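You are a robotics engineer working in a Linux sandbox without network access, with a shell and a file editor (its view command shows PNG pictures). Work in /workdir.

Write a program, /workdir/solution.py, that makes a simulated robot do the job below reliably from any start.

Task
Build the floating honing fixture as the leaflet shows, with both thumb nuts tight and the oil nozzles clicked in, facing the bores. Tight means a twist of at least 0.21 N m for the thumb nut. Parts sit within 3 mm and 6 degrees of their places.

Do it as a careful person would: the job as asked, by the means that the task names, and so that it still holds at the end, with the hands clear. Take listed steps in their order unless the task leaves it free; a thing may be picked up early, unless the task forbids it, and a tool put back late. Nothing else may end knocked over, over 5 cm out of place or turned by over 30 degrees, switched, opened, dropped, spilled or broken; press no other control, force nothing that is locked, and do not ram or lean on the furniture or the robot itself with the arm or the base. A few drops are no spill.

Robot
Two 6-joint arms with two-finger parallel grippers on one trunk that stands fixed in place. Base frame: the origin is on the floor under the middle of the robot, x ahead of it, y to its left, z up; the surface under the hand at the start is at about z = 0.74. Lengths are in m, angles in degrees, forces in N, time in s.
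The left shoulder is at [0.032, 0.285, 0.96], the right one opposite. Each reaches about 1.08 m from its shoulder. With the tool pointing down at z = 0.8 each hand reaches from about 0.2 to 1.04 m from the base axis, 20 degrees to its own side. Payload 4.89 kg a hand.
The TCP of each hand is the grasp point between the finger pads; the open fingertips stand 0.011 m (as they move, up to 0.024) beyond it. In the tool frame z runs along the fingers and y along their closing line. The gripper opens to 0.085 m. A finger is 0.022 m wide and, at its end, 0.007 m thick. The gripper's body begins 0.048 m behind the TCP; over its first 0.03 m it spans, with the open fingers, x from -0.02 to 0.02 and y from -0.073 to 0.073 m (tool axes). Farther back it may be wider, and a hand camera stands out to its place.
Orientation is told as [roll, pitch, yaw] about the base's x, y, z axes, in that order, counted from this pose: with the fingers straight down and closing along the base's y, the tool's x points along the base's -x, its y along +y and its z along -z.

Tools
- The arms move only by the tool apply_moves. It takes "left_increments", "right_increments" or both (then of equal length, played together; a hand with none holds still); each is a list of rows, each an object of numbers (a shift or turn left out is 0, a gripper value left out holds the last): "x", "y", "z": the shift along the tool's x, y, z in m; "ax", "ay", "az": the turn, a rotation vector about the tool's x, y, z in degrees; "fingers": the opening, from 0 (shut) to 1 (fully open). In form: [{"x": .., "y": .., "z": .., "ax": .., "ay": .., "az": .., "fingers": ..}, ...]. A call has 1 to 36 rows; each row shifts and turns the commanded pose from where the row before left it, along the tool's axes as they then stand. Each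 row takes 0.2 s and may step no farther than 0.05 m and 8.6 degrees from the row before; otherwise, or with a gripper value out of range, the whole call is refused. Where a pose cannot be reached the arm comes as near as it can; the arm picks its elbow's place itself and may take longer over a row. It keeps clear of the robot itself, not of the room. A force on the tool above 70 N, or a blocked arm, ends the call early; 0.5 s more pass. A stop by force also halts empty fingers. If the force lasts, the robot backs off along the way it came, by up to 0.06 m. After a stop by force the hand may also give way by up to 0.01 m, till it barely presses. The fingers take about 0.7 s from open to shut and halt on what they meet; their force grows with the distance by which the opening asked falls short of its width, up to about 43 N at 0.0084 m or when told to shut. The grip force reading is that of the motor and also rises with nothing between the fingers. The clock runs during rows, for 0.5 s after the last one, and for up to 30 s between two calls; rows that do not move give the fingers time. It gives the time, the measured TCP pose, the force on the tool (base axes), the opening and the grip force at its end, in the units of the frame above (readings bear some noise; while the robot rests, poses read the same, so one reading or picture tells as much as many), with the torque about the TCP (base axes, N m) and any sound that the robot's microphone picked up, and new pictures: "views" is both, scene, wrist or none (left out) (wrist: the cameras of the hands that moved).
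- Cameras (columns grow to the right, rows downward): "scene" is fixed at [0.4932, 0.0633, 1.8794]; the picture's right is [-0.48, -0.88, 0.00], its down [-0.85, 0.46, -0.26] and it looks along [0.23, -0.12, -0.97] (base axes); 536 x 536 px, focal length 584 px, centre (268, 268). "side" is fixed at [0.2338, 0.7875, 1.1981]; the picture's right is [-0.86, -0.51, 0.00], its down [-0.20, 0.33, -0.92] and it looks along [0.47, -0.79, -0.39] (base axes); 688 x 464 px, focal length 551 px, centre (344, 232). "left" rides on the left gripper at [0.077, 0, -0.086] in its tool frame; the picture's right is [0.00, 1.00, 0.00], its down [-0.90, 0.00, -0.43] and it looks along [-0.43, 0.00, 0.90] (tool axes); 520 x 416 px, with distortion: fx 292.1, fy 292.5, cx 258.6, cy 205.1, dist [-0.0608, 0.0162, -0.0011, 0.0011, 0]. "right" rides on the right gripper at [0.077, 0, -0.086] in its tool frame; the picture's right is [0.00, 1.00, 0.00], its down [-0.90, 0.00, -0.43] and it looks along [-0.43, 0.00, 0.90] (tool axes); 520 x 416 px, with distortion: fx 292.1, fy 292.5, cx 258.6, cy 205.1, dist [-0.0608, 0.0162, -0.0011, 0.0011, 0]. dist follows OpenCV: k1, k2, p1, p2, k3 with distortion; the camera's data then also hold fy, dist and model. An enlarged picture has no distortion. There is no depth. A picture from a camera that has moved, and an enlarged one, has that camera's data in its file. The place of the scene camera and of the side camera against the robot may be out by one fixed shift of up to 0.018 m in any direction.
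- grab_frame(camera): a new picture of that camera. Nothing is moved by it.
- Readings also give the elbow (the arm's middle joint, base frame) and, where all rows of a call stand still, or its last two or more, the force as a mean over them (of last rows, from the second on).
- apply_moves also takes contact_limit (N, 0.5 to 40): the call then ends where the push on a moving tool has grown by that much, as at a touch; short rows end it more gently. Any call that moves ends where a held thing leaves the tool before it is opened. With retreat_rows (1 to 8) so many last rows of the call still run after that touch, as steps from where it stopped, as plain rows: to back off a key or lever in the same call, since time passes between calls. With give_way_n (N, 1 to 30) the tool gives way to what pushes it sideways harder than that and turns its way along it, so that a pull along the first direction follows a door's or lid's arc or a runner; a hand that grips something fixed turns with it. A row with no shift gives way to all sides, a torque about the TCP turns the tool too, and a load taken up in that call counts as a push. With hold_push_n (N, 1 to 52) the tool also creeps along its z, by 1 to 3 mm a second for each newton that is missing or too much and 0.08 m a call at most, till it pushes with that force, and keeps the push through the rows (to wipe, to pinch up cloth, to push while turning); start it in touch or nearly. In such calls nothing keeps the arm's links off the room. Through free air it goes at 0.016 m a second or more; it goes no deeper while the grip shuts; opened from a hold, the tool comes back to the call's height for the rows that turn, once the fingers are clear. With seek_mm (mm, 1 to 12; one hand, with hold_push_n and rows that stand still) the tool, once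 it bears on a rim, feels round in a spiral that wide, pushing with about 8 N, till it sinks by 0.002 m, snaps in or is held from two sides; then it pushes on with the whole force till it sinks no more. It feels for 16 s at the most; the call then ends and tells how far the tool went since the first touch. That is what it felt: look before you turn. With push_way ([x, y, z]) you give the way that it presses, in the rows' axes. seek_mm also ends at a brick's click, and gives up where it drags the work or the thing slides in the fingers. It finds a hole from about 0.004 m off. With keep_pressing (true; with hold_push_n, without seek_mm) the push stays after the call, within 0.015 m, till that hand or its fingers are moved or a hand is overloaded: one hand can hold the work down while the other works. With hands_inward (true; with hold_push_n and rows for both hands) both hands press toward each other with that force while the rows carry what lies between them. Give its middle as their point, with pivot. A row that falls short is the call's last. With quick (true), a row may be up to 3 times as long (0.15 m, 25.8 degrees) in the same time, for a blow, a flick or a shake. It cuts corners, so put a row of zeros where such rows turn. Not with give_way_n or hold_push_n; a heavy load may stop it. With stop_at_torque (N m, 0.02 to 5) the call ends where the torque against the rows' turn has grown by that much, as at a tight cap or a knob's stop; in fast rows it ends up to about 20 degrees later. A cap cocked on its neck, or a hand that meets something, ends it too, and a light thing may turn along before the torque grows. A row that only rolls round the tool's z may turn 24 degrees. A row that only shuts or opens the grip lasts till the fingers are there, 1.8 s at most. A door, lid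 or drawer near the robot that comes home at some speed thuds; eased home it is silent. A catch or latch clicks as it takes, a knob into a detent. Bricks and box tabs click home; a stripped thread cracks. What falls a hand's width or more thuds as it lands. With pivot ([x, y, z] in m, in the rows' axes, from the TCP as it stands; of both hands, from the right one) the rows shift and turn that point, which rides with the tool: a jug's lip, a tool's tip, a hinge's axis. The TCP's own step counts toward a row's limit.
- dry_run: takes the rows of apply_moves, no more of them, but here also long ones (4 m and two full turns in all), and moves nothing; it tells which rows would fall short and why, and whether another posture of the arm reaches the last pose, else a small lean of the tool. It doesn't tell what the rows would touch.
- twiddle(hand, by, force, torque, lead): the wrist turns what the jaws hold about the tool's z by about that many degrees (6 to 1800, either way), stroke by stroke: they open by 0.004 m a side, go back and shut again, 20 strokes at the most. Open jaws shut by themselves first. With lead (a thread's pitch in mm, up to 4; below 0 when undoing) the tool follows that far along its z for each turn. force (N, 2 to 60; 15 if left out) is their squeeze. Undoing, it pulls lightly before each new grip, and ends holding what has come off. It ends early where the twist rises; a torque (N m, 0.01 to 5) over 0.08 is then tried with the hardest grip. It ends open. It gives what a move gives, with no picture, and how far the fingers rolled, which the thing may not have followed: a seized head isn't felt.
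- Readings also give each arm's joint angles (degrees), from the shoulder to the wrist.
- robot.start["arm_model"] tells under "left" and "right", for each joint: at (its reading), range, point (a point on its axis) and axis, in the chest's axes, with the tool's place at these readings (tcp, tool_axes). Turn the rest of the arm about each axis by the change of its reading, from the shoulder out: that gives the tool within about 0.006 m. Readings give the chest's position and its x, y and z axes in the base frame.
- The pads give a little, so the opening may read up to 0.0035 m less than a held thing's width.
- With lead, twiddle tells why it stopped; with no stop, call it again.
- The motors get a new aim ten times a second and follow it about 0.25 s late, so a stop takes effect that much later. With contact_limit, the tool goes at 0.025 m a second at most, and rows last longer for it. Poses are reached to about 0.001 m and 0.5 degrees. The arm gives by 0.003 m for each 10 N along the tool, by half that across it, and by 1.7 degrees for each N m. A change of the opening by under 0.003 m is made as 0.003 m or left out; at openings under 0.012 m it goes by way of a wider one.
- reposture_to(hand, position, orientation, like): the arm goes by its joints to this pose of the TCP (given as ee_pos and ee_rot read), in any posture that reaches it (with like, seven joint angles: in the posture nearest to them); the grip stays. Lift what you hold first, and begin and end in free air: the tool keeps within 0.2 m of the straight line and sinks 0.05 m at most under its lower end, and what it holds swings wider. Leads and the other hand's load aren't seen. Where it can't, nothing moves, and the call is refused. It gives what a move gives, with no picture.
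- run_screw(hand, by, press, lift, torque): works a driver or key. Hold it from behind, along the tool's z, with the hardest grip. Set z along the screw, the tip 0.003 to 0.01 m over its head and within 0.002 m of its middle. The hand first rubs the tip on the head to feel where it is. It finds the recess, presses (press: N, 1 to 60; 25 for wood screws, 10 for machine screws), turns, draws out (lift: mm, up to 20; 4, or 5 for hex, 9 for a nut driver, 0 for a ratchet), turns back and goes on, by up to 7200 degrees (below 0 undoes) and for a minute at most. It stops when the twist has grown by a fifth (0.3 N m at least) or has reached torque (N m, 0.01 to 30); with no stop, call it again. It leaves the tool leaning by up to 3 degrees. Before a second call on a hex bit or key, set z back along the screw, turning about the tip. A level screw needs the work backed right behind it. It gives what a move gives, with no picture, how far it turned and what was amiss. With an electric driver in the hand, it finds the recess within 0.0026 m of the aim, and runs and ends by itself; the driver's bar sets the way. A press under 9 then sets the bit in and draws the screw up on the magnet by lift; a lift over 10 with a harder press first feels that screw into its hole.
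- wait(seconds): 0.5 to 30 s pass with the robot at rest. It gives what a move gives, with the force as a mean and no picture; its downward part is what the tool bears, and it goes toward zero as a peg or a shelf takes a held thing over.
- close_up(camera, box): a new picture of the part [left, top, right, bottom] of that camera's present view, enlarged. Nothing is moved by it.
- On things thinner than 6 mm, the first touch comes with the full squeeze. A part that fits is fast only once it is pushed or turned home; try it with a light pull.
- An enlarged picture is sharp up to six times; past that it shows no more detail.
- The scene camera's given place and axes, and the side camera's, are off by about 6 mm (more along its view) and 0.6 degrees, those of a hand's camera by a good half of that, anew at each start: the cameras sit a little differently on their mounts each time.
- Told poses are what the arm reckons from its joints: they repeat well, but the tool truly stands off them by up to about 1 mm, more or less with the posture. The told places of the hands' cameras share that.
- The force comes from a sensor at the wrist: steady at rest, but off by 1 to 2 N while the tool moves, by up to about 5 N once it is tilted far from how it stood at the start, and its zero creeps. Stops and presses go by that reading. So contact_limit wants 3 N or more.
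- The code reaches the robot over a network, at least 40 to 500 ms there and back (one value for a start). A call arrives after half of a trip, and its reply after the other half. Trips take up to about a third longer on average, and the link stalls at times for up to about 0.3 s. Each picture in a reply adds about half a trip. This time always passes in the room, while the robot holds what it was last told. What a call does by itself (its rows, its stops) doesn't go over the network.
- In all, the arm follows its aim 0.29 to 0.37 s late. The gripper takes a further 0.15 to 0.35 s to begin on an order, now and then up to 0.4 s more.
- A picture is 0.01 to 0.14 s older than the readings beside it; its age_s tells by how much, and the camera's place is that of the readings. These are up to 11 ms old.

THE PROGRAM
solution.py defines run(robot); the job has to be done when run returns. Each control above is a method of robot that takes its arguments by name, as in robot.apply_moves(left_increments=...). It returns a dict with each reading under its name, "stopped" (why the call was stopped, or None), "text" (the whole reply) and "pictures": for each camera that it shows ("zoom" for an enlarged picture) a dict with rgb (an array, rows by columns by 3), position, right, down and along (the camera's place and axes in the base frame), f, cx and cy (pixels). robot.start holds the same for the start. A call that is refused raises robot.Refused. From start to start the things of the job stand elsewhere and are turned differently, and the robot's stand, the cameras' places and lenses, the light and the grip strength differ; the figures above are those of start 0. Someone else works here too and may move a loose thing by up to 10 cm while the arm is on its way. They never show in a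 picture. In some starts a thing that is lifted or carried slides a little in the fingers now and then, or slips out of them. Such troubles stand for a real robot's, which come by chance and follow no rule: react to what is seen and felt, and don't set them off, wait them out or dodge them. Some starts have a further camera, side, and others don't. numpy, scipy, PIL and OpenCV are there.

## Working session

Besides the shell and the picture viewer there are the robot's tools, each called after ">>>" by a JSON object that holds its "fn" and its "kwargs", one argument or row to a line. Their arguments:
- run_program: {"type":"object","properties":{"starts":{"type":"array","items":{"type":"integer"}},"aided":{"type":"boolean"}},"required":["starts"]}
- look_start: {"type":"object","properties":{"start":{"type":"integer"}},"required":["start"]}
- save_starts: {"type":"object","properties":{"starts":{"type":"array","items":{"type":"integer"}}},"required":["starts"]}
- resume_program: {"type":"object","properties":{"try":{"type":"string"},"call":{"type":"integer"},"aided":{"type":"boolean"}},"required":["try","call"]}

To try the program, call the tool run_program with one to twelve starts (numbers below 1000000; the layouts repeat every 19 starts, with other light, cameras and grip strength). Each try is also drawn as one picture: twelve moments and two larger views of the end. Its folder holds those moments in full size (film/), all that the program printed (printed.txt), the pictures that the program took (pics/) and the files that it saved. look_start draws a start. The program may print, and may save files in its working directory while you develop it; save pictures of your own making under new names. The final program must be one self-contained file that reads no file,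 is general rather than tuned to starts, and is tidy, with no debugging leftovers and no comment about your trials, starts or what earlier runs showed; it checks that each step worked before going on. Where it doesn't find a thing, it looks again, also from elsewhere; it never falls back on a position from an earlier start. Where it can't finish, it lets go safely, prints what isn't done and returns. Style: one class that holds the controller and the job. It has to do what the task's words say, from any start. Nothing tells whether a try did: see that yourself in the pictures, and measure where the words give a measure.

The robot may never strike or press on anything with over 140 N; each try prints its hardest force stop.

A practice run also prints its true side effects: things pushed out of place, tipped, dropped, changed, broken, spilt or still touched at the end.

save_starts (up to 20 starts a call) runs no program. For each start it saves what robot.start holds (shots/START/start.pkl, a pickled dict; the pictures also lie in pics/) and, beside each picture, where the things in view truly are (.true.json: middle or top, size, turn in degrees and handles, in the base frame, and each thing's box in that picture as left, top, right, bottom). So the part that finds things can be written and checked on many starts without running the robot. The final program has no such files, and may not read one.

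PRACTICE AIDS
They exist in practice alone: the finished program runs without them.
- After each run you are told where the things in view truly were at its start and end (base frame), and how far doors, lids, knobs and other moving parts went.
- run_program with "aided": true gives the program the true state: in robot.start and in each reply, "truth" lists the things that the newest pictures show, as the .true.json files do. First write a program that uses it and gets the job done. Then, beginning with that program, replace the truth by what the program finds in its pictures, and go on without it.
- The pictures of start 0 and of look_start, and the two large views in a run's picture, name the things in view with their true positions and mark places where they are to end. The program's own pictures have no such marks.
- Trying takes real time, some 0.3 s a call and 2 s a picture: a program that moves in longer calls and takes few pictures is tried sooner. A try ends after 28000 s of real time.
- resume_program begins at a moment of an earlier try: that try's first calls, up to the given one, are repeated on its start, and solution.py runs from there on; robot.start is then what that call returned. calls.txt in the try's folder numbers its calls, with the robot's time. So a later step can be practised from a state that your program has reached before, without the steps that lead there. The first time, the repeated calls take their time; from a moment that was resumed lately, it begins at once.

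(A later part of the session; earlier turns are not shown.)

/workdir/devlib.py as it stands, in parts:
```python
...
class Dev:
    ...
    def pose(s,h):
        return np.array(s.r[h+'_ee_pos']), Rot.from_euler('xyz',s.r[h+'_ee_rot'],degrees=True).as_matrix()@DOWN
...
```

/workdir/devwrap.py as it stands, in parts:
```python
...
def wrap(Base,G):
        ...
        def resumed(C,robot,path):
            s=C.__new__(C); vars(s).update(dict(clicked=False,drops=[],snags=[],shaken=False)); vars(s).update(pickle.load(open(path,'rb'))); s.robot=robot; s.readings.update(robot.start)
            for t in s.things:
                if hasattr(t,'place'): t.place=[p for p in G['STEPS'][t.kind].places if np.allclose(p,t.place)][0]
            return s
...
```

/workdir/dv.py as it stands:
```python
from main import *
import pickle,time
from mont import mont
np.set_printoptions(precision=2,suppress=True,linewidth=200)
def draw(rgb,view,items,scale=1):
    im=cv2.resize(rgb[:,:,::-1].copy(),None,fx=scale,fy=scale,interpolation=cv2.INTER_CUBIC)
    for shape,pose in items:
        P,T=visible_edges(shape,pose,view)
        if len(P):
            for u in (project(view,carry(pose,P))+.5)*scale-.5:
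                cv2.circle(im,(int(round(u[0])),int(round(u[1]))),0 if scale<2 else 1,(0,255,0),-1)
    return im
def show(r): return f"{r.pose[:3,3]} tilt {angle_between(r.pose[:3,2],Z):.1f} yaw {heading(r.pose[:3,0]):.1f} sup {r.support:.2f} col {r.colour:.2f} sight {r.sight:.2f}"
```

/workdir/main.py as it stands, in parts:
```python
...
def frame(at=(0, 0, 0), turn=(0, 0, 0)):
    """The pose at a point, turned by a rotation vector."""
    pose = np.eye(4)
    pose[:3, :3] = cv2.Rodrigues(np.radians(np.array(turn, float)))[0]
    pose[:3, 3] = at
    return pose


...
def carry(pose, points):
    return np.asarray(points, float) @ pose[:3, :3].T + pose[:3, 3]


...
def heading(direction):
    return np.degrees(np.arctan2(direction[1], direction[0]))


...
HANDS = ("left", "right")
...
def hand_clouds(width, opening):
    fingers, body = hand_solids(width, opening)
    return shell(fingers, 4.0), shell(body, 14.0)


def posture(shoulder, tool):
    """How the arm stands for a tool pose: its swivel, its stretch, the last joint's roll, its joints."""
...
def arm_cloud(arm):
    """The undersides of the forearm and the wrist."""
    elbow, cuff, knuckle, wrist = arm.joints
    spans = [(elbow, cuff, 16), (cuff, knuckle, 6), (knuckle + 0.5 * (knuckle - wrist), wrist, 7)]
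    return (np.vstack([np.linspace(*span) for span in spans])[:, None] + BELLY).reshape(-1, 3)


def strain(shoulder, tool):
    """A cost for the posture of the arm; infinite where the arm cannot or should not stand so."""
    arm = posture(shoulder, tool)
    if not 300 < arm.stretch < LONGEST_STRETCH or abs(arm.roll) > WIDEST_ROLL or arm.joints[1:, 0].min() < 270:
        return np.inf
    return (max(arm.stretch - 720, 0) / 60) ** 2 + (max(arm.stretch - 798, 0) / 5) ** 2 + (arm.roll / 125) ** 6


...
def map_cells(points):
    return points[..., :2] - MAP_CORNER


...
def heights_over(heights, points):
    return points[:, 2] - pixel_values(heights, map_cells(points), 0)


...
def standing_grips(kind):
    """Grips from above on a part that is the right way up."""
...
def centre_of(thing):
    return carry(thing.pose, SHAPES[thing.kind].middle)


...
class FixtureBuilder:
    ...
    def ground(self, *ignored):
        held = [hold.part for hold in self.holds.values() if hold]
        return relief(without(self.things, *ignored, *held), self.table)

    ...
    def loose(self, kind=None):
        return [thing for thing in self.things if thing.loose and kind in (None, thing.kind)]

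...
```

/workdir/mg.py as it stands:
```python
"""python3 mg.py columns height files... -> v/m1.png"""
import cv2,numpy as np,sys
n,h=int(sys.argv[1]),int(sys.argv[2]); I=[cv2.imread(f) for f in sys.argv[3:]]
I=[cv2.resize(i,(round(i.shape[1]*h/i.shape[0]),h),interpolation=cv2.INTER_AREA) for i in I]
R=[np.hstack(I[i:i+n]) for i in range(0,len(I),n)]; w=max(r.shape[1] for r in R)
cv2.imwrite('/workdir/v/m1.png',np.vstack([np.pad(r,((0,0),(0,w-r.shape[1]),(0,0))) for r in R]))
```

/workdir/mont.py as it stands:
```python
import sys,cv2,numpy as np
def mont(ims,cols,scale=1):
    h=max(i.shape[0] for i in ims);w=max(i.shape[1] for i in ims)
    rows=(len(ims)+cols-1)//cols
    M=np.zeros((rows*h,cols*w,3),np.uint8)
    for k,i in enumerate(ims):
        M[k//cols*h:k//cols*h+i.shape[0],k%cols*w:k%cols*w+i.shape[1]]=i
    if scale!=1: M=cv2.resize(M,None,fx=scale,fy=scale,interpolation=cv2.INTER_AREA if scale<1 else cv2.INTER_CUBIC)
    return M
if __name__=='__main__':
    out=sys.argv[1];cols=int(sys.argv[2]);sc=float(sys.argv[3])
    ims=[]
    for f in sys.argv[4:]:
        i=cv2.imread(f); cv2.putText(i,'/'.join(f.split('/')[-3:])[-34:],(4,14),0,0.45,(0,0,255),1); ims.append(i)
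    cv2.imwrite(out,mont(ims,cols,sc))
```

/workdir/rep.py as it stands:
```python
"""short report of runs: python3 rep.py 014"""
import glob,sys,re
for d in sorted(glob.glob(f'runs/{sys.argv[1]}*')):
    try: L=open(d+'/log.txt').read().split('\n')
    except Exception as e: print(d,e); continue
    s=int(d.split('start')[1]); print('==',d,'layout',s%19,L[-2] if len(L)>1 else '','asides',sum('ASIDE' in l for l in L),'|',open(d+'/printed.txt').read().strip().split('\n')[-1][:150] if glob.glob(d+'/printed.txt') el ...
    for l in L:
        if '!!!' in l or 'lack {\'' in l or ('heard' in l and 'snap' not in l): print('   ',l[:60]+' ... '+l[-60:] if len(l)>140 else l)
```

```bash
cd /workdir; python3 rep.py 022 | grep -v "can be gripped"; echo; grep -v CHECKPOINT runs/022_start147/log.txt | cut -c1-230 | sed -n 1,50p; echo; grep -v CHECKPOINT runs/022_start136/log.txt | cut -c1-230 | grep -i -n "bridge" | head -30
```

```text
== runs/022_start126 layout 12 [539 1455s] cpu 104 asides 5 | The fixture is built.
    [74 167s] !!! the left hand has missed the guide sleeve
    [96 207s] !!! the guide sleeve has slipped out of the left hand
    [168 350s] !!! the nozzle has slipped out of the right hand
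== runs/022_start133 layout 0 [447 1184s] cpu 82 asides 2 | AttributeError: 'types.SimpleNamespace' object has no attribute 'key'
== runs/022_start134 layout 1 [430 1110s] cpu 74 asides 1 | The fixture is built.
== runs/022_start135 layout 2 [469 1231s] cpu 81 asides 3 | The fixture is built.
    [42 90s] lack {'float ring': 1}
== runs/022_start136 layout 3 [461 778s] cpu 97 asides 1 | Not fitted: 1 x bridge, 2 x thumb nut, 2 x nozzle
== runs/022_start137 layout 4 [557 1366s] cpu 100 asides 3 | The fixture is built.
    [115 226s] !!! the left hand has missed the float ring
    [173 329s] !!! the float ring has slipped out of the left hand
    [445 1156s] !!! the nozzle has slipped out of the right hand
    [483 1229s] !!! the left hand did not get through: stopped i ... ose now lies on the row's line, as far along as the tool got
== runs/022_start138 layout 5 [441 1200s] cpu 83 asides 2 | The fixture is built.
== runs/022_start140 layout 7 [465 1139s] cpu 83 asides 3 | The fixture is built.
    [172 295s] !!! the bushing is not where it was seen
== runs/022_start141 layout 8 [401 828s] cpu 260 asides 1 | cv2.error: OpenCV(4.12.0) /io/opencv/modules/imgproc/src/imgwarp.cpp:1703: error: (-215:Assertion failed) !_map1.empty() in function 'remap'
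    [151 268s] !!! the nest does not go in
    [217 368s] !!! the nest is turned the wrong way
    [246 438s] !!! the left hand has missed the nest
    [276 509s] !!! the left hand has missed the nest
    [301 576s] !!! the left hand has missed the nest
    [328 640s] !!! the left hand has missed the nest
    [353 703s] !!! the left hand has missed the nest
    [381 771s] !!! the left hand has missed the nest
== runs/022_start144 layout 11 [456 1388s] cpu 81 asides 3 | The fixture is built.
== runs/022_start147 layout 14 [227 374s] cpu 75 asides 0 | Not fitted: 1 x float ring, 2 x nest, 2 x bushing, 2 x spacer, 1 x bridge, 2 x thumb nut, 2 x nozzle
    [41 87s] lack {'float ring': 1}
    [118 208s] survey [] lack {'float ring': 1}
    [131 226s] survey [] lack {'float ring': 1}
    [144 244s] survey [] lack {'float ring': 1}
    [157 262s] survey [] lack {'float ring': 1}
    [170 280s] survey [] lack {'float ring': 1}
    [183 299s] survey [] lack {'float ring': 1}
    [196 318s] survey [] lack {'float ring': 1}
    [209 336s] survey [] lack {'float ring': 1}
    [223 356s] survey [] lack {'float ring': 1}
== runs/022_start150 layout 17 [576 1484s] cpu 112 asides 6 | The fixture is built.
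    [69 157s] !!! the guide sleeve has slipped out of the right hand
    [127 273s] !!! the right hand has missed the guide sleeve
    [147 306s] !!! the guide sleeve has slipped out of the right hand

[26 50s] calib left [ 0.8 -0.7  3.3][ 0.5 -0.5  0.1] plate [810.6   1.  759.9] tilt0.0 yaw0.1
[41 87s] calib right [-0.4 -0.8 -1.7][-0.1  0.2 -0.3] plate [809.2  -0.1 759.9] tilt0.0 yaw0.0
[41 87s] lack {'float ring': 1}
[46 102s] inspect left guide sleeve [688.1 478.1 739.9] tilt0.0 yaw-0.0 moved [ 2.   0.3 -0.2] sup=0.93 col=0.96 sig=0.99 mer=0.90
[46 102s] GRASP left guide sleeve (0, 13.3, 0, 0) cost 1.1 open 51.0
[50 110s] closed 36.6 of 37.0 F [0.6, -0.4, 0.4] 57.5
[54 119s] hold guide sleeve shift [-0.3  1.  -0.3] [ 0.  -0.1 -0. ] sup=0.95 col=0.96 sig=0.99 mer=0.92
[55 119s] plate [0.1 0.2 0. ][-0.  -0.   0.1] sup=0.87 col=0.97 sig=0.61 mer=0.85
[59 126s] IN guide sleeve off [0.1 0.  0.2] cost 0.1 [811.1  38.2 783.9] tilt0.4 yaw-119.9 F [-0.4, 0.1, 1.1]
[63 131s] SEAT left guide sleeve [ 0.1 -0.4  0.7] tilt0.4 yaw-0.1 sup=0.98 col=0.96 sig=0.77 mer=0.96
[63 131s] plan 10.0 left guide sleeve (-10, 13.3, 0, 0) None True
[66 136s] inspect left guide sleeve [908.6  58.5 739.9] tilt0.0 yaw0.0 moved [ 1.2  1.  -0.3] sup=0.91 col=0.96 sig=0.99 mer=0.89
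[66 136s] plan 9.5 left guide sleeve (-10, 13.3, 0, 0) None True
[66 136s] GRASP left guide sleeve (-10, 13.3, 0, 0) cost 3.8 open 51.0
[70 145s] closed 36.6 of 37.0 F [0.0, 0.3, 0.4] 56.9
[75 151s] hold guide sleeve shift [ 0.7  0.9 -0.5] [ 0.1 -0.3 -0.4] sup=0.94 col=0.96 sig=0.93 mer=0.92
[76 151s] plate [0.5 0.2 0. ][-0.  -0.  -0.1] sup=0.89 col=0.96 sig=0.48 mer=0.87
[80 158s] IN guide sleeve off [ 0.4 -0.   0.3] cost 0.0 [809.2 -36.  785.5] tilt10.0 yaw134.8 F [-0.4, -1.1, 1.0]
[84 163s] SEAT left guide sleeve [ 0.2 -0.3  1. ] tilt0.2 yaw-0.1 sup=0.99 col=0.96 sig=0.78 mer=0.96
[86 167s] inspect left bridge [914.4 412.4 739.9] tilt0.0 yaw77.4 moved [ 4.3  0.7 -9.4] sup=0.86 col=0.99 sig=1.00 mer=0.85
[88 171s] inspect left float ring [922.6 131.1 739.9] tilt0.0 yaw79.3 moved [ 0.5  1.  -1. ] sup=0.65 col=0.95 sig=0.97 mer=0.63
[88 171s] GRASP left float ring (0, 2, 135, 0) cost 4.3 open 68.0
[92 180s] closed 54.0 of 54.0 F [0.5, -0.4, -0.1] 57.2
[97 186s] hold float ring shift [ 0.7  1.1 -1.1] [ 0.1 -0.5  0.1] sup=0.89 col=0.96 sig=0.96 mer=0.87
[98 186s] plate [0.4 0.3 0. ][-0. -0. -0.] sup=0.86 col=0.94 sig=0.48 mer=0.83
[102 193s] IN float ring off [-0.1  0.2  1.1] cost 0.1 [811.2  36.7 781.2] tilt0.4 yaw135.0 F [0.3, -1.5, 1.0]
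[106 198s] SEAT left float ring [0.3 0.4 0.9] tilt0.7 yaw-0.2 sup=0.95 col=0.95 sig=0.94 mer=0.92
[106 198s] !!! no float ring can be gripped
[118 208s] survey [] lack {'float ring': 1}
[120 219s] inspect left bridge [914.4 412.2 739.9] tilt0.0 yaw77.4 moved [ 4.3  0.6 -9.4] sup=0.85 col=0.99 sig=1.00 mer=0.84
[120 219s] !!! no float ring can be gripped
[131 226s] survey [] lack {'float ring': 1}
[133 237s] inspect left bridge [914.4 412.4 739.9] tilt0.0 yaw77.4 moved [ 4.2  0.7 -9.3] sup=0.84 col=0.99 sig=1.00 mer=0.83
[133 237s] !!! no float ring can be gripped
[144 244s] survey [] lack {'float ring': 1}
[146 255s] inspect left bridge [914.3 412.2 739.9] tilt0.0 yaw77.4 moved [ 4.2  0.5 -9.5] sup=0.84 col=0.99 sig=1.00 mer=0.83
[146 255s] !!! no float ring can be gripped
[157 262s] survey [] lack {'float ring': 1}
[159 273s] inspect left bridge [914.4 412.4 739.9] tilt0.0 yaw77.4 moved [ 4.3  0.7 -9.3] sup=0.84 col=0.99 sig=1.00 mer=0.83
[159 273s] !!! no float ring can be gripped
[170 280s] survey [] lack {'float ring': 1}
[172 292s] inspect left bridge [914.3 412.5 739.9] tilt0.0 yaw77.4 moved [ 4.2  0.8 -9.4] sup=0.84 col=0.99 sig=1.00 mer=0.84
[172 292s] !!! no float ring can be gripped
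[183 299s] survey [] lack {'float ring': 1}
[185 310s] inspect left bridge [914.4 412.1 739.9] tilt0.0 yaw77.4 moved [ 4.2  0.4 -9.4] sup=0.87 col=0.99 sig=1.00 mer=0.86
[185 310s] !!! no float ring can be gripped
[196 318s] survey [] lack {'float ring': 1}
[198 329s] inspect left bridge [914.5 412.4 739.9] tilt0.0 yaw77.4 moved [ 4.4  0.7 -9.4] sup=0.85 col=0.99 sig=1.00 mer=0.84
[198 329s] !!! no float ring can be gripped
[209 336s] survey [] lack {'float ring': 1}

85:[271 499s] plan 17.2 left bridge (40, 12, 0) None False
86:[276 514s] inspect left bridge [953.5  40.  739.5] tilt0.0 yaw-1.6 moved [-0.5  0.3 -3.1] sup=0.89 col=0.98 sig=0.81 mer=0.88
87:[276 514s] plan 58.8 left bridge (10, np.float64(96.0), 0, -5) [-38.6 113.6   0. ] False
88:[278 517s] inspect left bridge [953.7  39.8 739.5] tilt0.0 yaw-1.6 moved [ 0.1 -0.3  0. ] sup=0.87 col=0.98 sig=0.61 mer=0.86
89:[278 517s] plan 58.1 left bridge (10, np.float64(96.0), 0, -5) [-38.6 113.6   0. ] False
90:[278 517s] DRAG left bridge [-38.6 113.6   0. ]
91:[278 517s] GRASP left bridge (10, np.float64(96.0), 0, -5) cost 7.3 open 62
93:[287 538s] !!! no bridge can be gripped
97:[303 560s] plan 60.3 left bridge (0, np.float64(-96.0), 180, 0) [-1.3 20.   0. ] False
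98:[306 565s] inspect left bridge [913.4 152.1 739.5] tilt0.0 yaw-1.7 moved [ 0.2  0.7 -5.2] sup=0.89 col=0.98 sig=0.70 mer=0.88
99:[306 565s] !!! no bridge can be gripped
103:[322 586s] plan 60.3 left bridge (0, np.float64(-96.0), 0, 0) [-1.3 20.   0. ] False
104:[325 590s] inspect left bridge [913.2 151.9 739.5] tilt0.0 yaw178.3 moved [-0.   0.5 -5.3] sup=0.90 col=0.98 sig=0.69 mer=0.89
105:[325 590s] !!! no bridge can be gripped
109:[341 611s] plan 60.3 left bridge (0, np.float64(-96.0), 180, 0) [-1.3 20.   0. ] False
110:[344 615s] inspect left bridge [913.2 152.1 739.5] tilt0.0 yaw-1.7 moved [-0.1  0.6 -5.1] sup=0.89 col=0.98 sig=0.70 mer=0.88
111:[344 615s] !!! no bridge can be gripped
115:[360 636s] plan 60.3 left bridge (0, np.float64(-96.0), 0, 0) [-1.3 20.   0. ] False
116:[363 640s] inspect left bridge [913.2 151.9 739.5] tilt0.0 yaw178.3 moved [-0.   0.5 -5.1] sup=0.89 col=0.98 sig=0.68 mer=0.88
117:[363 640s] !!! no bridge can be gripped
121:[379 661s] plan 60.3 left bridge (0, np.float64(-96.0), 180, 0) [-1.3 20.   0. ] False
122:[382 666s] inspect left bridge [913.4 152.1 739.5] tilt0.0 yaw-1.7 moved [ 0.1  0.6 -5. ] sup=0.89 col=0.98 sig=0.70 mer=0.88
123:[382 666s] !!! no bridge can be gripped
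127:[399 687s] plan 60.3 left bridge (0, np.float64(-96.0), 180, 0) [-1.3 20.   0. ] False
128:[402 692s] inspect left bridge [913.4 152.  739.5] tilt0.0 yaw-1.7 moved [ 0.2  0.5 -5.3] sup=0.89 col=0.98 sig=0.71 mer=0.88
129:[402 692s] !!! no bridge can be gripped
133:[418 713s] plan 60.3 left bridge (0, np.float64(-96.0), 0, 0) [-1.3 20.   0. ] False
134:[421 718s] inspect left bridge [913.4 152.3 739.5] tilt0.0 yaw178.3 moved [ 0.2  0.9 -5.4] sup=0.88 col=0.98 sig=0.71 mer=0.87
135:[421 718s] !!! no bridge can be gripped
139:[437 739s] plan 60.3 left bridge (0, np.float64(-96.0), 180, 0) [-1.3 20.   0. ] False
```

```bash
cd /workdir; grep -v CHECKPOINT runs/022_start141/log.txt | cut -c1-230 | sed -n '30,200p'
```

```text
[118 224s] IN float ring off [ 0.1 -0.1  1. ] cost 0.9 [810.1 -37.7 782.5] tilt0.7 yaw70.2 F [-0.3, -0.6, 1.5]
[122 228s] SEAT left float ring [ 0.1 -0.3  0.7] tilt0.3 yaw0.5 sup=0.92 col=0.95 sig=0.93 mer=0.89
[124 232s] inspect left nest [687.1  19.6 739.9] tilt0.0 yaw80.7 moved [ 2.  -1.7 -0.7] sup=0.80 col=0.99 sig=0.96 mer=0.79
[124 232s] GRASP left nest (0, 3, 45, 0) cost 0.5 open 68.0
[128 240s] closed 53.6 of 54.0 F [-0.9, 0.5, 0.8] 31.3
[132 246s] hold nest shift [ 0.2 -0.6  4.2] [0.7 1.  2.9] sup=0.87 col=0.94 sig=0.96 mer=0.83
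[133 246s] plate [ 0.7  0.1 -0. ][-0.  0. -0.] sup=0.84 col=0.94 sig=0.38 mer=0.80
[139 254s] hold nest shift [-0.5 -0.  -0.1] [-0.2 -1.5 -3.4] sup=0.89 col=0.99 sig=0.96 mer=0.88
[140 254s] plate [0.4 0.1 0. ][-0.  -0.   0.1] sup=0.84 col=0.94 sig=0.36 mer=0.80
[146 262s] hold nest shift [0.1 0.  0.1] [-0.3 -0.1 -0.6] sup=0.87 col=0.99 sig=0.96 mer=0.86
[147 262s] plate [ 0.7 -0.   0. ][-0. -0.  0.] sup=0.86 col=0.95 sig=0.39 mer=0.83
[151 268s] !!! the nest does not go in
[158 280s] ASIDE nest [670.3  40.  739.9] tilt0.0 yaw179.9
[169 287s] survey [] lack {}
[171 298s] inspect left nest [670.6  39.2 739.9] tilt0.0 yaw-7.9 moved [ 0.4 -0.8  0. ] sup=0.82 col=0.99 sig=0.96 mer=0.81
[171 298s] GRASP left nest (0, 3, 135, 0) cost 0.4 open 68.0
[175 306s] closed 54.1 of 54.0 F [-0.3, -0.8, 0.8] 30.5
[180 312s] hold nest shift [-0.2  0.6 -0.6] [ 0.2 -0.   0. ] sup=0.87 col=0.94 sig=0.95 mer=0.83
[181 312s] plate [ 0.9  0.1 -0. ][-0.  0. -0.] sup=0.88 col=0.97 sig=0.38 mer=0.86
[183 316s] IN nest off [ 0.4 -0.3 -0.3] cost 0.1 [810.9  36.8 796.2] tilt0.2 yaw134.9 F [-1.5, 0.7, 5.5]
[188 323s] SEAT left nest [0.8 0.  0.3] tilt0.4 yaw0.1 sup=0.88 col=0.99 sig=0.96 mer=0.87
[191 328s] inspect left nest [941.5 421.1 739.9] tilt0.0 yaw-148.9 moved [ 0.3 -0.7 -0.1] sup=0.78 col=0.99 sig=0.96 mer=0.77
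[193 331s] inspect left nest [941.6 421.4 739.9] tilt0.0 yaw76.8 moved [0.2 0.3 0. ] sup=0.84 col=0.97 sig=0.96 mer=0.82
[195 334s] inspect left nest [941.4 421.5 739.9] tilt0.0 yaw-52.9 moved [-0.2  0.2  0. ] sup=0.81 col=0.97 sig=0.96 mer=0.79
[196 337s] GRASP left nest (0, 3, 135, 0) cost 1.7 open 68.0
[200 344s] closed 53.6 of 54.0 F [0.7, 0.5, 0.3] 31.0
[205 352s] hold nest shift [-0.   0.3  0.1] [-0.1  1.7  0.7] sup=0.87 col=0.95 sig=0.95 mer=0.84
[206 352s] plate [ 0.4 -0.2  0. ][ 0. -0. -0.] sup=0.84 col=0.94 sig=0.36 mer=0.81
[210 358s] hold nest shift [-0.2  0.2  0.2] [-0.   0.7 -0. ] sup=0.87 col=0.97 sig=0.95 mer=0.85
[211 358s] plate [ 0.8 -0.3  0. ][-0. -0. -0.] sup=0.82 col=0.94 sig=0.35 mer=0.79
[213 364s] IN nest off [-0.1 -0.1  2.9] cost 0.5 [810.6 -37.  795.4] tilt2.3 yaw135.4 F [-0.5, -0.1, 0.9]
[217 368s] SEAT left nest [0.7 0.  0.8] tilt2.5 yaw141.9 sup=0.84 col=0.99 sig=0.96 mer=0.83
[217 368s] !!! the nest is turned the wrong way
[228 376s] survey [('nest', 992, 694, 766, 0.6, 0.55)] lack {}
[232 411s] NEST [(array([ 0.4, -0.1,  0.3]), 0.84), (array([2.7, 0.3, 0. ]), 0.62), (array([-2.9, -0.1, -0.2]), 0.6)] sup=0.84 col=0.99 sig=0.96 mer=0.83
[232 411s] plan 41.4 left nest ('faces', -20, 270, 0, 0) None False
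[237 420s] inspect left nest [987.2 685.1 795.5] tilt52.7 yaw-178.0 moved [-5.3 -1.9 34.7] sup=0.74 col=0.95 sig=0.54 mer=0.71
[237 420s] plan 40.9 left nest ('faces', -20, 270, 0, 0) None False
[241 428s] inspect left nest [983.4 688.4 813.1] tilt60.9 yaw-179.8 moved [-3.8  3.3 17.6] sup=0.83 col=0.95 sig=0.54 mer=0.80
[241 428s] plan 40.6 left nest ('faces', -20, 270, 0, 0) None False
[241 428s] GRASP left nest ('faces', -20, 270, 0, 0) cost 33.6 open 32.0
[246 438s] closed 32.0 of 18.0 F [0.5, -0.7, 0.0] 0.1
[246 438s] !!! the left hand has missed the nest
[258 446s] survey [('nest', 993, 694, 766, 0.6, 0.55)] lack {}
[262 482s] NEST [(array([ 0.5, -0.3,  0.2]), 0.85), (array([ 2.9,  0.2, -0. ]), 0.63), (array([-2.8,  0.1, -0.2]), 0.59)] sup=0.85 col=0.99 sig=0.96 mer=0.84
[262 482s] plan 41.3 left nest ('faces', -20, 270, 0, 0) None False
[268 491s] inspect left nest [985.7 694.7 766.9] tilt90.0 yaw-177.0 moved [-7.9  7.6  6.4] sup=0.52 col=0.97 sig=0.74 mer=0.50
[268 491s] plan 41.6 left nest ('faces', -20, 270, 0, 0) None False
[271 499s] inspect left nest [982.2 700.  766.9] tilt90.0 yaw-178.6 moved [-3.5  5.3 -0. ] sup=0.73 col=0.95 sig=0.53 mer=0.71
[271 499s] plan 40.9 left nest ('faces', -20, 270, 0, 0) None False
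[271 499s] GRASP left nest ('faces', -20, 270, 0, 0) cost 33.9 open 32.0
[276 509s] closed 32.8 of 18.0 F [0.3, -0.6, -0.4] 0.1
[276 509s] !!! the left hand has missed the nest
[288 518s] survey [('nest', 997, 696, 767, 0.6, 0.68)] lack {}
[292 558s] NEST [(array([ 0.3, -0.2,  0.2]), 0.85), (array([ 3.2,  0.1, -0.2]), 0.61), (array([-3. ,  0.1, -0.3]), 0.59)] sup=0.85 col=0.99 sig=0.96 mer=0.84
[292 558s] plan 41.2 left nest ('faces', -20, 270, 0, 0) None False
[296 566s] inspect left nest [1002.7  698.1  767.1] tilt61.8 yaw178.9 moved [6.1 9.7 5.4] sup=0.79 col=0.95 sig=0.56 mer=0.76
[296 566s] plan 41.1 left nest ('faces', -20, 270, 0, 0) None False
[296 566s] GRASP left nest ('faces', -20, 270, 0, 0) cost 34.1 open 32.0
[301 576s] closed 32.0 of 18.0 F [0.0, -1.0, -0.6] 0.0
[301 576s] !!! the left hand has missed the nest
[313 586s] survey [('nest', 996, 695, 767, 0.6, 0.57)] lack {}
[316 619s] NEST [(array([ 0.7, -0.4,  0.3]), 0.85), (array([-1.9,  0.2, -0.1]), 0.59), (array([ 4. ,  0.2, -0.1]), 0.61)] sup=0.85 col=0.99 sig=0.96 mer=0.84
[316 619s] plan 41.2 left nest ('faces', -20, 270, 0, 0) None False
[321 628s] inspect left nest [996.9 699.4 766.9] tilt90.0 yaw179.6 moved [ 0.6 11.2  5. ] sup=0.66 col=0.97 sig=0.73 mer=0.65
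[321 628s] plan 42.1 left nest ('faces', -20, 270, 0, 0) None False
[323 631s] inspect left nest [991.3 722.6 766.9] tilt90.0 yaw178.3 moved [-5.6 23.2 -0. ] sup=0.81 col=0.95 sig=0.50 mer=0.78
[323 631s] plan 41.4 left nest ('faces', -20, 90, 0, 0) None False
[323 631s] GRASP left nest ('faces', -20, 90, 0, 0) cost 34.4 open 32.0
[328 640s] closed 32.0 of 18.0 F [0.1, 0.6, 0.0] 0.2
[328 640s] !!! the left hand has missed the nest
[340 650s] survey [('nest', 997, 696, 767, 0.6, 0.56)] lack {}
[343 684s] NEST [(array([ 0.5, -0.3,  0.4]), 0.84), (array([-2. ,  0.3, -0.2]), 0.61), (array([ 3.9,  0. , -0.2]), 0.59)] sup=0.84 col=0.99 sig=0.96 mer=0.83
[343 684s] plan 41.2 left nest ('faces', -20, 270, 0, 0) None False
[348 693s] inspect left nest [1000.   698.9  766.4] tilt61.9 yaw-179.8 moved [ 2.7 10.5  4.8] sup=0.81 col=0.95 sig=0.55 mer=0.79
[348 693s] plan 41.0 left nest ('faces', -20, 270, 0, 0) None False
[348 693s] GRASP left nest ('faces', -20, 270, 0, 0) cost 34.0 open 32.0
[353 703s] closed 32.0 of 18.0 F [0.5, -1.1, 0.2] 0.1
[353 703s] !!! the left hand has missed the nest
[365 712s] survey [('nest', 986, 696, 767, 0.6, 0.54)] lack {}
[368 748s] NEST [(array([ 0.3, -0.3,  0.3]), 0.85), (array([ 2.8,  0.3, -0.1]), 0.6), (array([-2.9,  0.1, -0.2]), 0.59)] sup=0.85 col=0.99 sig=0.96 mer=0.84
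[368 748s] plan 40.9 left nest ('faces', -10, 270, 0, 0) None False
[372 757s] inspect left nest [985.3 698.2 766.9] tilt90.0 yaw-176.7 moved [-0.3  9.9  4.8] sup=0.66 col=0.97 sig=0.74 mer=0.65
[372 757s] plan 41.6 left nest ('faces', -20, 270, 0, 0) None False
[375 761s] inspect left nest [989.7 701.  766.9] tilt90.0 yaw-179.5 moved [ 4.5  2.8 -0. ] sup=0.70 col=0.95 sig=0.51 mer=0.68
[375 761s] plan 41.2 left nest ('faces', -20, 270, 0, 0) None False
[375 761s] GRASP left nest ('faces', -20, 270, 0, 0) cost 34.2 open 32.0
[381 771s] closed 32.0 of 18.0 F [0.0, -0.1, -0.8] 0.0
[381 771s] !!! the left hand has missed the nest
[393 781s] survey [('nest', 966, 694, 767, 0.7, 0.53)] lack {}
[396 817s] NEST [(array([ 0.6, -0.2,  0.2]), 0.84), (array([ 4. ,  0.2, -0.1]), 0.62), (array([-2.1,  0.2, -0.2]), 0.58)] sup=0.84 col=0.99 sig=0.96 mer=0.83
[396 817s] plan 38.0 left nest (0, 0, 0) None False
[401 828s] inspect left nest [966.6 686.7 761. ] tilt49.1 yaw-178.6 moved [0. 0. 0.] sup=0.70 col=0.97 sig=0.67 mer=0.68
[401 828s] cpu 260
```

```bash
cd /workdir; R=runs/022_start141; python3 mg.py 4 380 $R/d0124_see*.jpg $R/d0171_see*.jpg $R/d0191_see*.jpg $R/d0193_see*.jpg $R/d0195_see*.jpg $R/d0217_seat*.jpg $R/d0237_see*.jpg $R/d0268_see*.jpg
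```

```text
(no output)
```

View /workdir/v/m1.png

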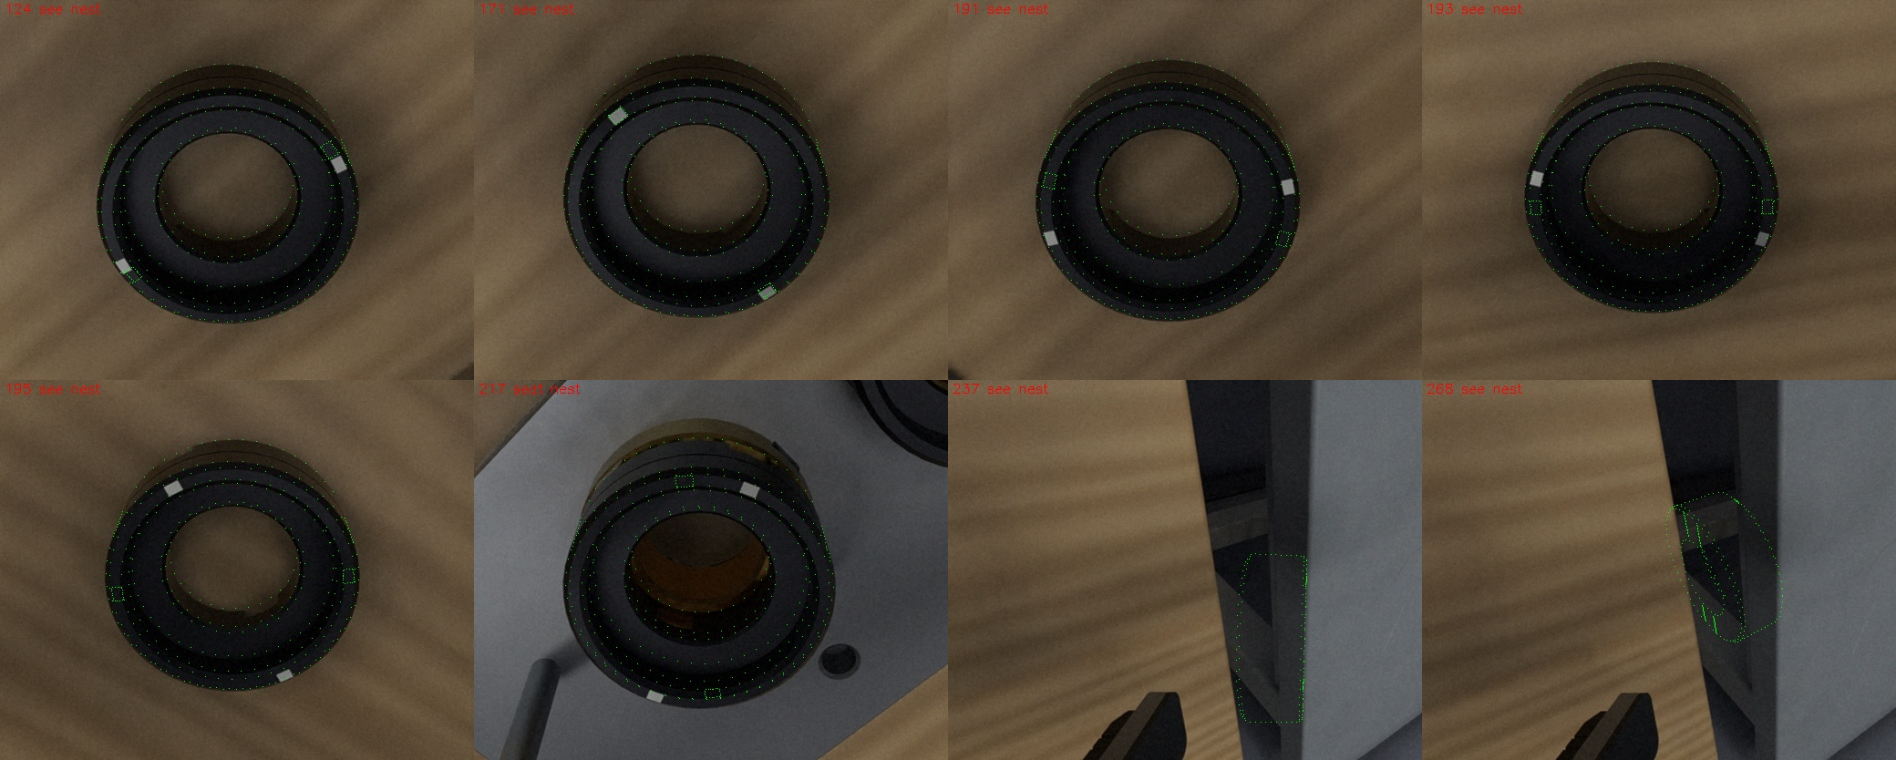

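```bash
cd /workdir; cat t14.py | head -40; python3 mg.py 3 500 runs/022_start136/d0276_see*.jpg runs/022_start136/d0306_see*.jpg; ls runs/022_start136/film runs/022_start147/pics | head -40
```

```text
from dv import *
import json,glob,sys
def pic(run,n,name='zoom'):
    p=json.load(open(f'runs/{run}/pics/{n:03d}_{name}.json')); p['rgb']=cv2.imread(f'runs/{run}/pics/{n:03d}_{name}.png')[:,:,::-1].copy(); return p
def mosaics(run):
    """first numbers of runs of nine scene tiles"""
    sc=pic(run,0,'scene'); N=[]
    for f in sorted(glob.glob(f'runs/{run}/pics/*_zoom.json')):
        j=json.load(open(f))
        if np.allclose(j['position'],sc['position'],atol=1e-3): N.append(int(f.split('/')[-1][:3]))
    return [N[i:i+9] for i in range(0,len(N),9)]
def mos(run,n): return mosaic([pic(run,i) for i in n])
if __name__=='__main__':
    ims=[]
    for run in ('010_start42','010_start55'):
        N=mosaics(run); print(N)
        m=mos(run,N[0]); print(m['rgb'].shape); ims.append(m['rgb'][:,:,::-1])
        cv2.imwrite(f'v/mos_{run}.png',ims[-1])
runs/022_start136/film:
00_0s.png
01_32s.png
02_80s.png
03_104s.png
04_130s.png
05_186s.png
06_233s.png
07_325s.png
08_406s.png
09_507s.png
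10_710s.png
11_778s.png

runs/022_start147/pics:
000_left.json
000_left.png
000_right.json
000_right.png
000_scene.json
000_scene.png
000_side.json
000_side.png
006_zoom.json
006_zoom.png
007_zoom.json
007_zoom.png
008_zoom.json
008_zoom.png
009_zoom.json
009_zoom.png
010_zoom.json
010_zoom.png
011_zoom.json
011_zoom.png
012_zoom.json
012_zoom.png
013_zoom.json
013_zoom.png
015_zoom.json
```

View /workdir/runs/022_start136/film.png

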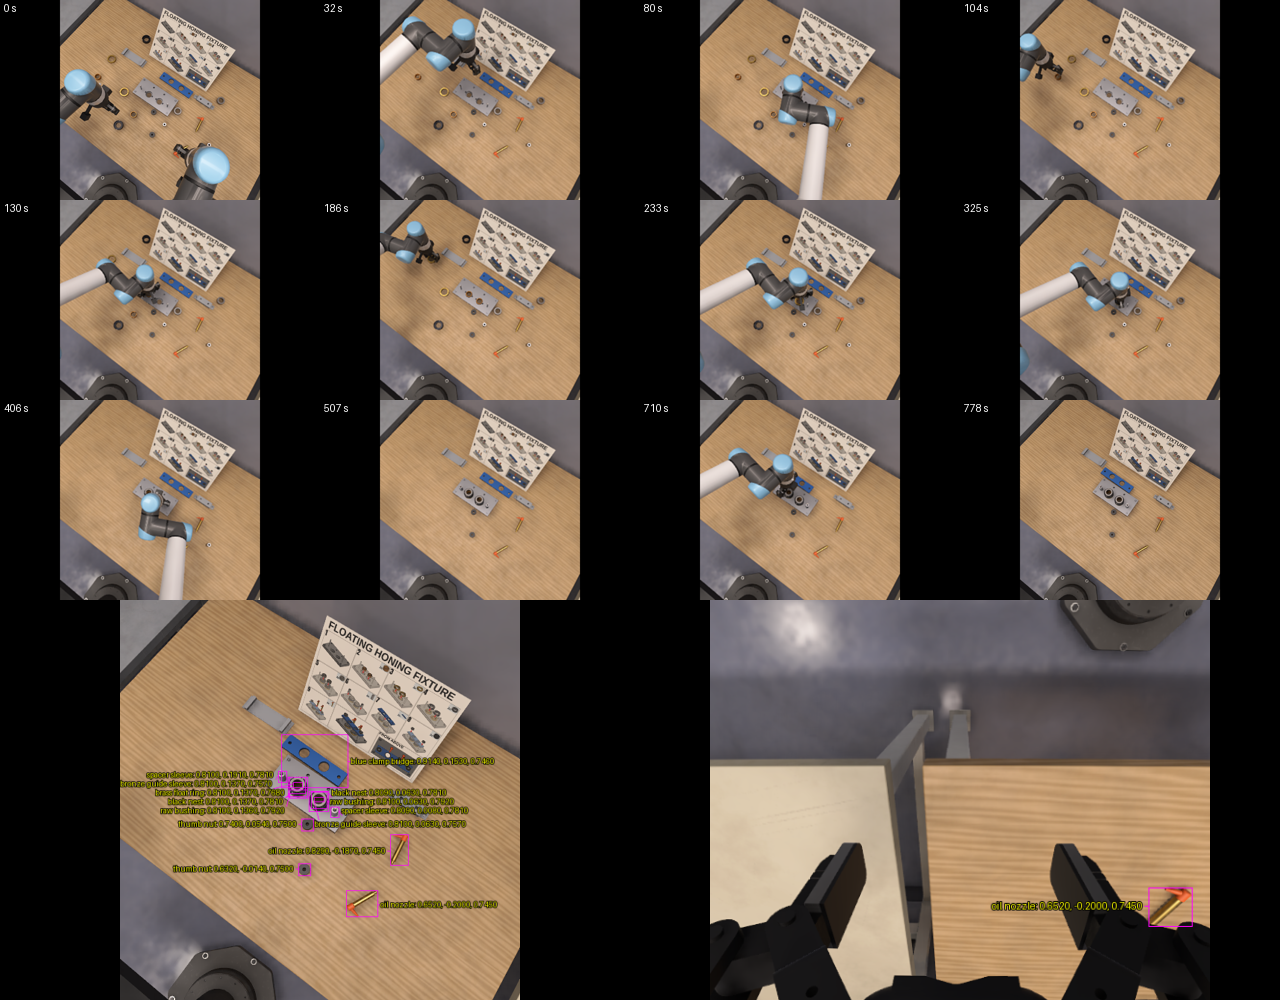

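View /workdir/runs/022_start147/film.png

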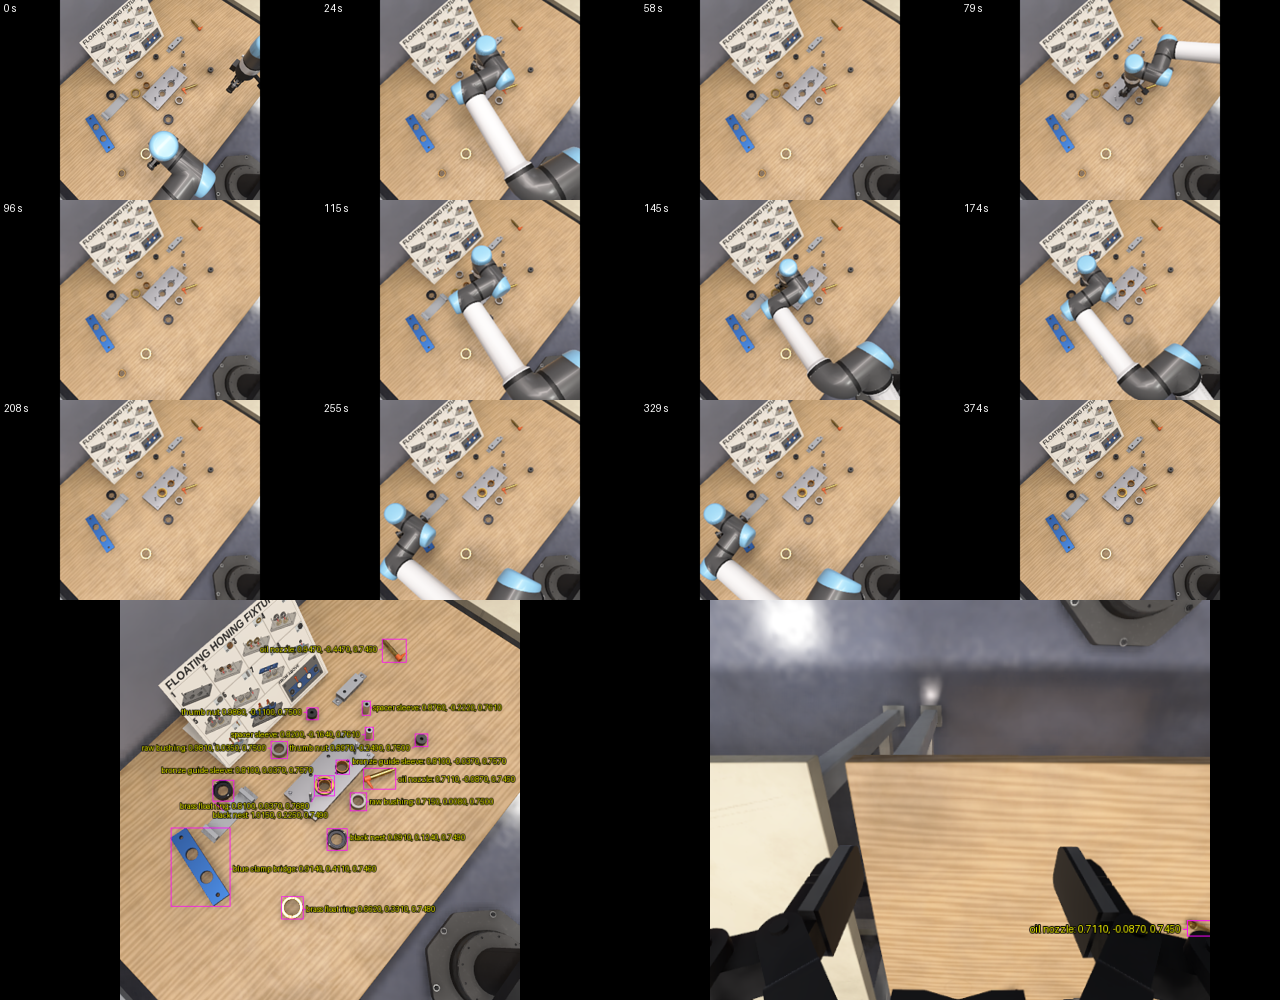

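```bash
cd /workdir; grep -i bridge runs/014_start60/log.txt | cut -c1-200; ls runs/022_start136/ck*; cat > t32.py <<'EOF'
from dv import *
import sys,pickle,main
from devwrap import wrap
class R:
    class Refused(Exception): pass
    start={}
import os; os.chdir('/tmp')
Dev=wrap(FixtureBuilder,vars(main)); os.chdir('/workdir')
def job(run,ck): return Dev.resumed(R,f'runs/{run}/ck{ck}.pkl')
def topview(j,extra=(),name='v/m1.png'):
    h=j.ground().tight; im=np.clip((h-j.table)*2.5+60*(h>j.table+.5),0,255).astype(np.uint8)
    im=cv2.applyColorMap(im,cv2.COLORMAP_VIRIDIS)
    for cloud in extra:
        for c in map_cells(cloud).astype(int): cv2.circle(im,tuple(map(int,c)),0,(0,0,255),-1)
    cv2.imwrite(name,im[250:1550,200:1100].transpose(1,0,2)[::-1,::-1])
if __name__=='__main__':
    j=job('022_start136',271)
    for t in j.things: print(t.kind,t.loose,centre_of(t).round(),round(heading(t.pose[:3,0])))
    b=j.loose('bridge')[0]; b.pose=frame((953.6,40,739.5),-1.6*Z); b.measured=True
    topview(j)
    g=j.ground(b)
    for hand in HANDS:
        sh=j.shoulders[hand]
        for grip in standing_grips('bridge'):
            tool=b.pose@grip.pose
            if grip.key[1] in (0,36,-36) and strain(sh,tool)<np.inf:
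                f,bd=(carry(tool,c) for c in hand_clouds(48,53))
                print(hand,grip.key,'strain %.1f'%strain(sh,tool),'fing %.1f body %.1f arm %.1f'%(heights_over(g.tight,f).min(),heights_over(g.wide,bd).min(),heights_over(g.wide,arm_cloud(posture(sh,tool))).min()),bd[heights_over(g.wide,bd).argmin()].round())
EOF
python3 t32.py
```

```text
[270 493s] inspect left bridge [953.1  41.3 740. ] tilt0.0 yaw-1.6 moved [-1.   1.1 -7.9] sup=0.90 col=0.99 sig=0.83 mer=0.89
[270 493s] GRASP left bridge (40, 24, 0) cost 15.4 open 57.0
[282 515s] ASIDE bridge [591. 180. 740.] tilt0.0 yaw-1.9
[284 522s] inspect left bridge [590.4 179.1 740. ] tilt0.0 yaw-1.6 moved [-0.6 -0.9  0. ] sup=0.86 col=0.99 sig=0.95 mer=0.85
[284 522s] GRASP left bridge (0, 0, 0) cost 0.1 open 62
[292 535s] hold bridge shift [-0.4 -1.4 -0.5] [-0.   0.4  0.1] sup=0.84 col=0.99 sig=0.70 mer=0.83
[297 542s] IN bridge off [0.4 0.2 0.6] cost 0.1 [809.9  99.9 826.5] tilt0.3 yaw90.1 F [-0.7, 0.1, 3.8]
[302 548s] SEAT left bridge [0.4 0.4 1.4] tilt0.7 yaw-0.1 sup=0.95 col=0.99 sig=0.91 mer=0.95
runs/022_start136/ck106.pkl
runs/022_start136/ck126.pkl
runs/022_start136/ck147.pkl
runs/022_start136/ck183.pkl
runs/022_start136/ck205.pkl
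runs/022_start136/ck229.pkl
runs/022_start136/ck249.pkl
runs/022_start136/ck271.pkl
runs/022_start136/ck298.pkl
runs/022_start136/ck317.pkl
runs/022_start136/ck336.pkl
runs/022_start136/ck355.pkl
runs/022_start136/ck374.pkl
runs/022_start136/ck393.pkl
runs/022_start136/ck413.pkl
runs/022_start136/ck42.pkl
runs/022_start136/ck432.pkl
runs/022_start136/ck451.pkl
runs/022_start136/ck64.pkl
runs/022_start136/ck84.pkl
plate False [823.  99. 782.] 0
leaflet False [1093.   81.  877.] -1
rest False [956. 359. 747.] 0
holder False [ 961. -151.  747.] 0
bridge True [954.  40. 749.] -1
nozzle True [ 657. -191.  750.] -116
nozzle True [ 831. -200.  748.] 96
float ring False [810.  62. 767.] 0
float ring False [810. 136. 767.] 0
guide sleeve False [810. 136. 757.] 0
guide sleeve False [810.  62. 757.] 0
nest False [810. 136. 780.] 0
nest False [810.  62. 780.] 0
bushing False [810. 136. 791.] 0
bushing False [810.  62. 791.] 0
thumb nut True [633. -14. 750.] 2
thumb nut True [741.  54. 750.] 0
spacer False [810. 191. 781.] 0
spacer False [810.   7. 781.] 0
left (50, 0, 0) strain 7.6 fing 2.0 body -11.2 arm 66.6 [1030.   97.  779.]
left (40, 36, 0) strain 6.0 fing 2.0 body -3.0 arm 99.8 [1031.  127.  789.]
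left (50, 36, 0) strain 3.3 fing 2.0 body -12.7 arm 124.0 [1031.  133.  779.]
right (50, 36, 0) strain 7.9 fing 2.0 body -8.6 arm 95.8 [1026.  -57.  779.]
```

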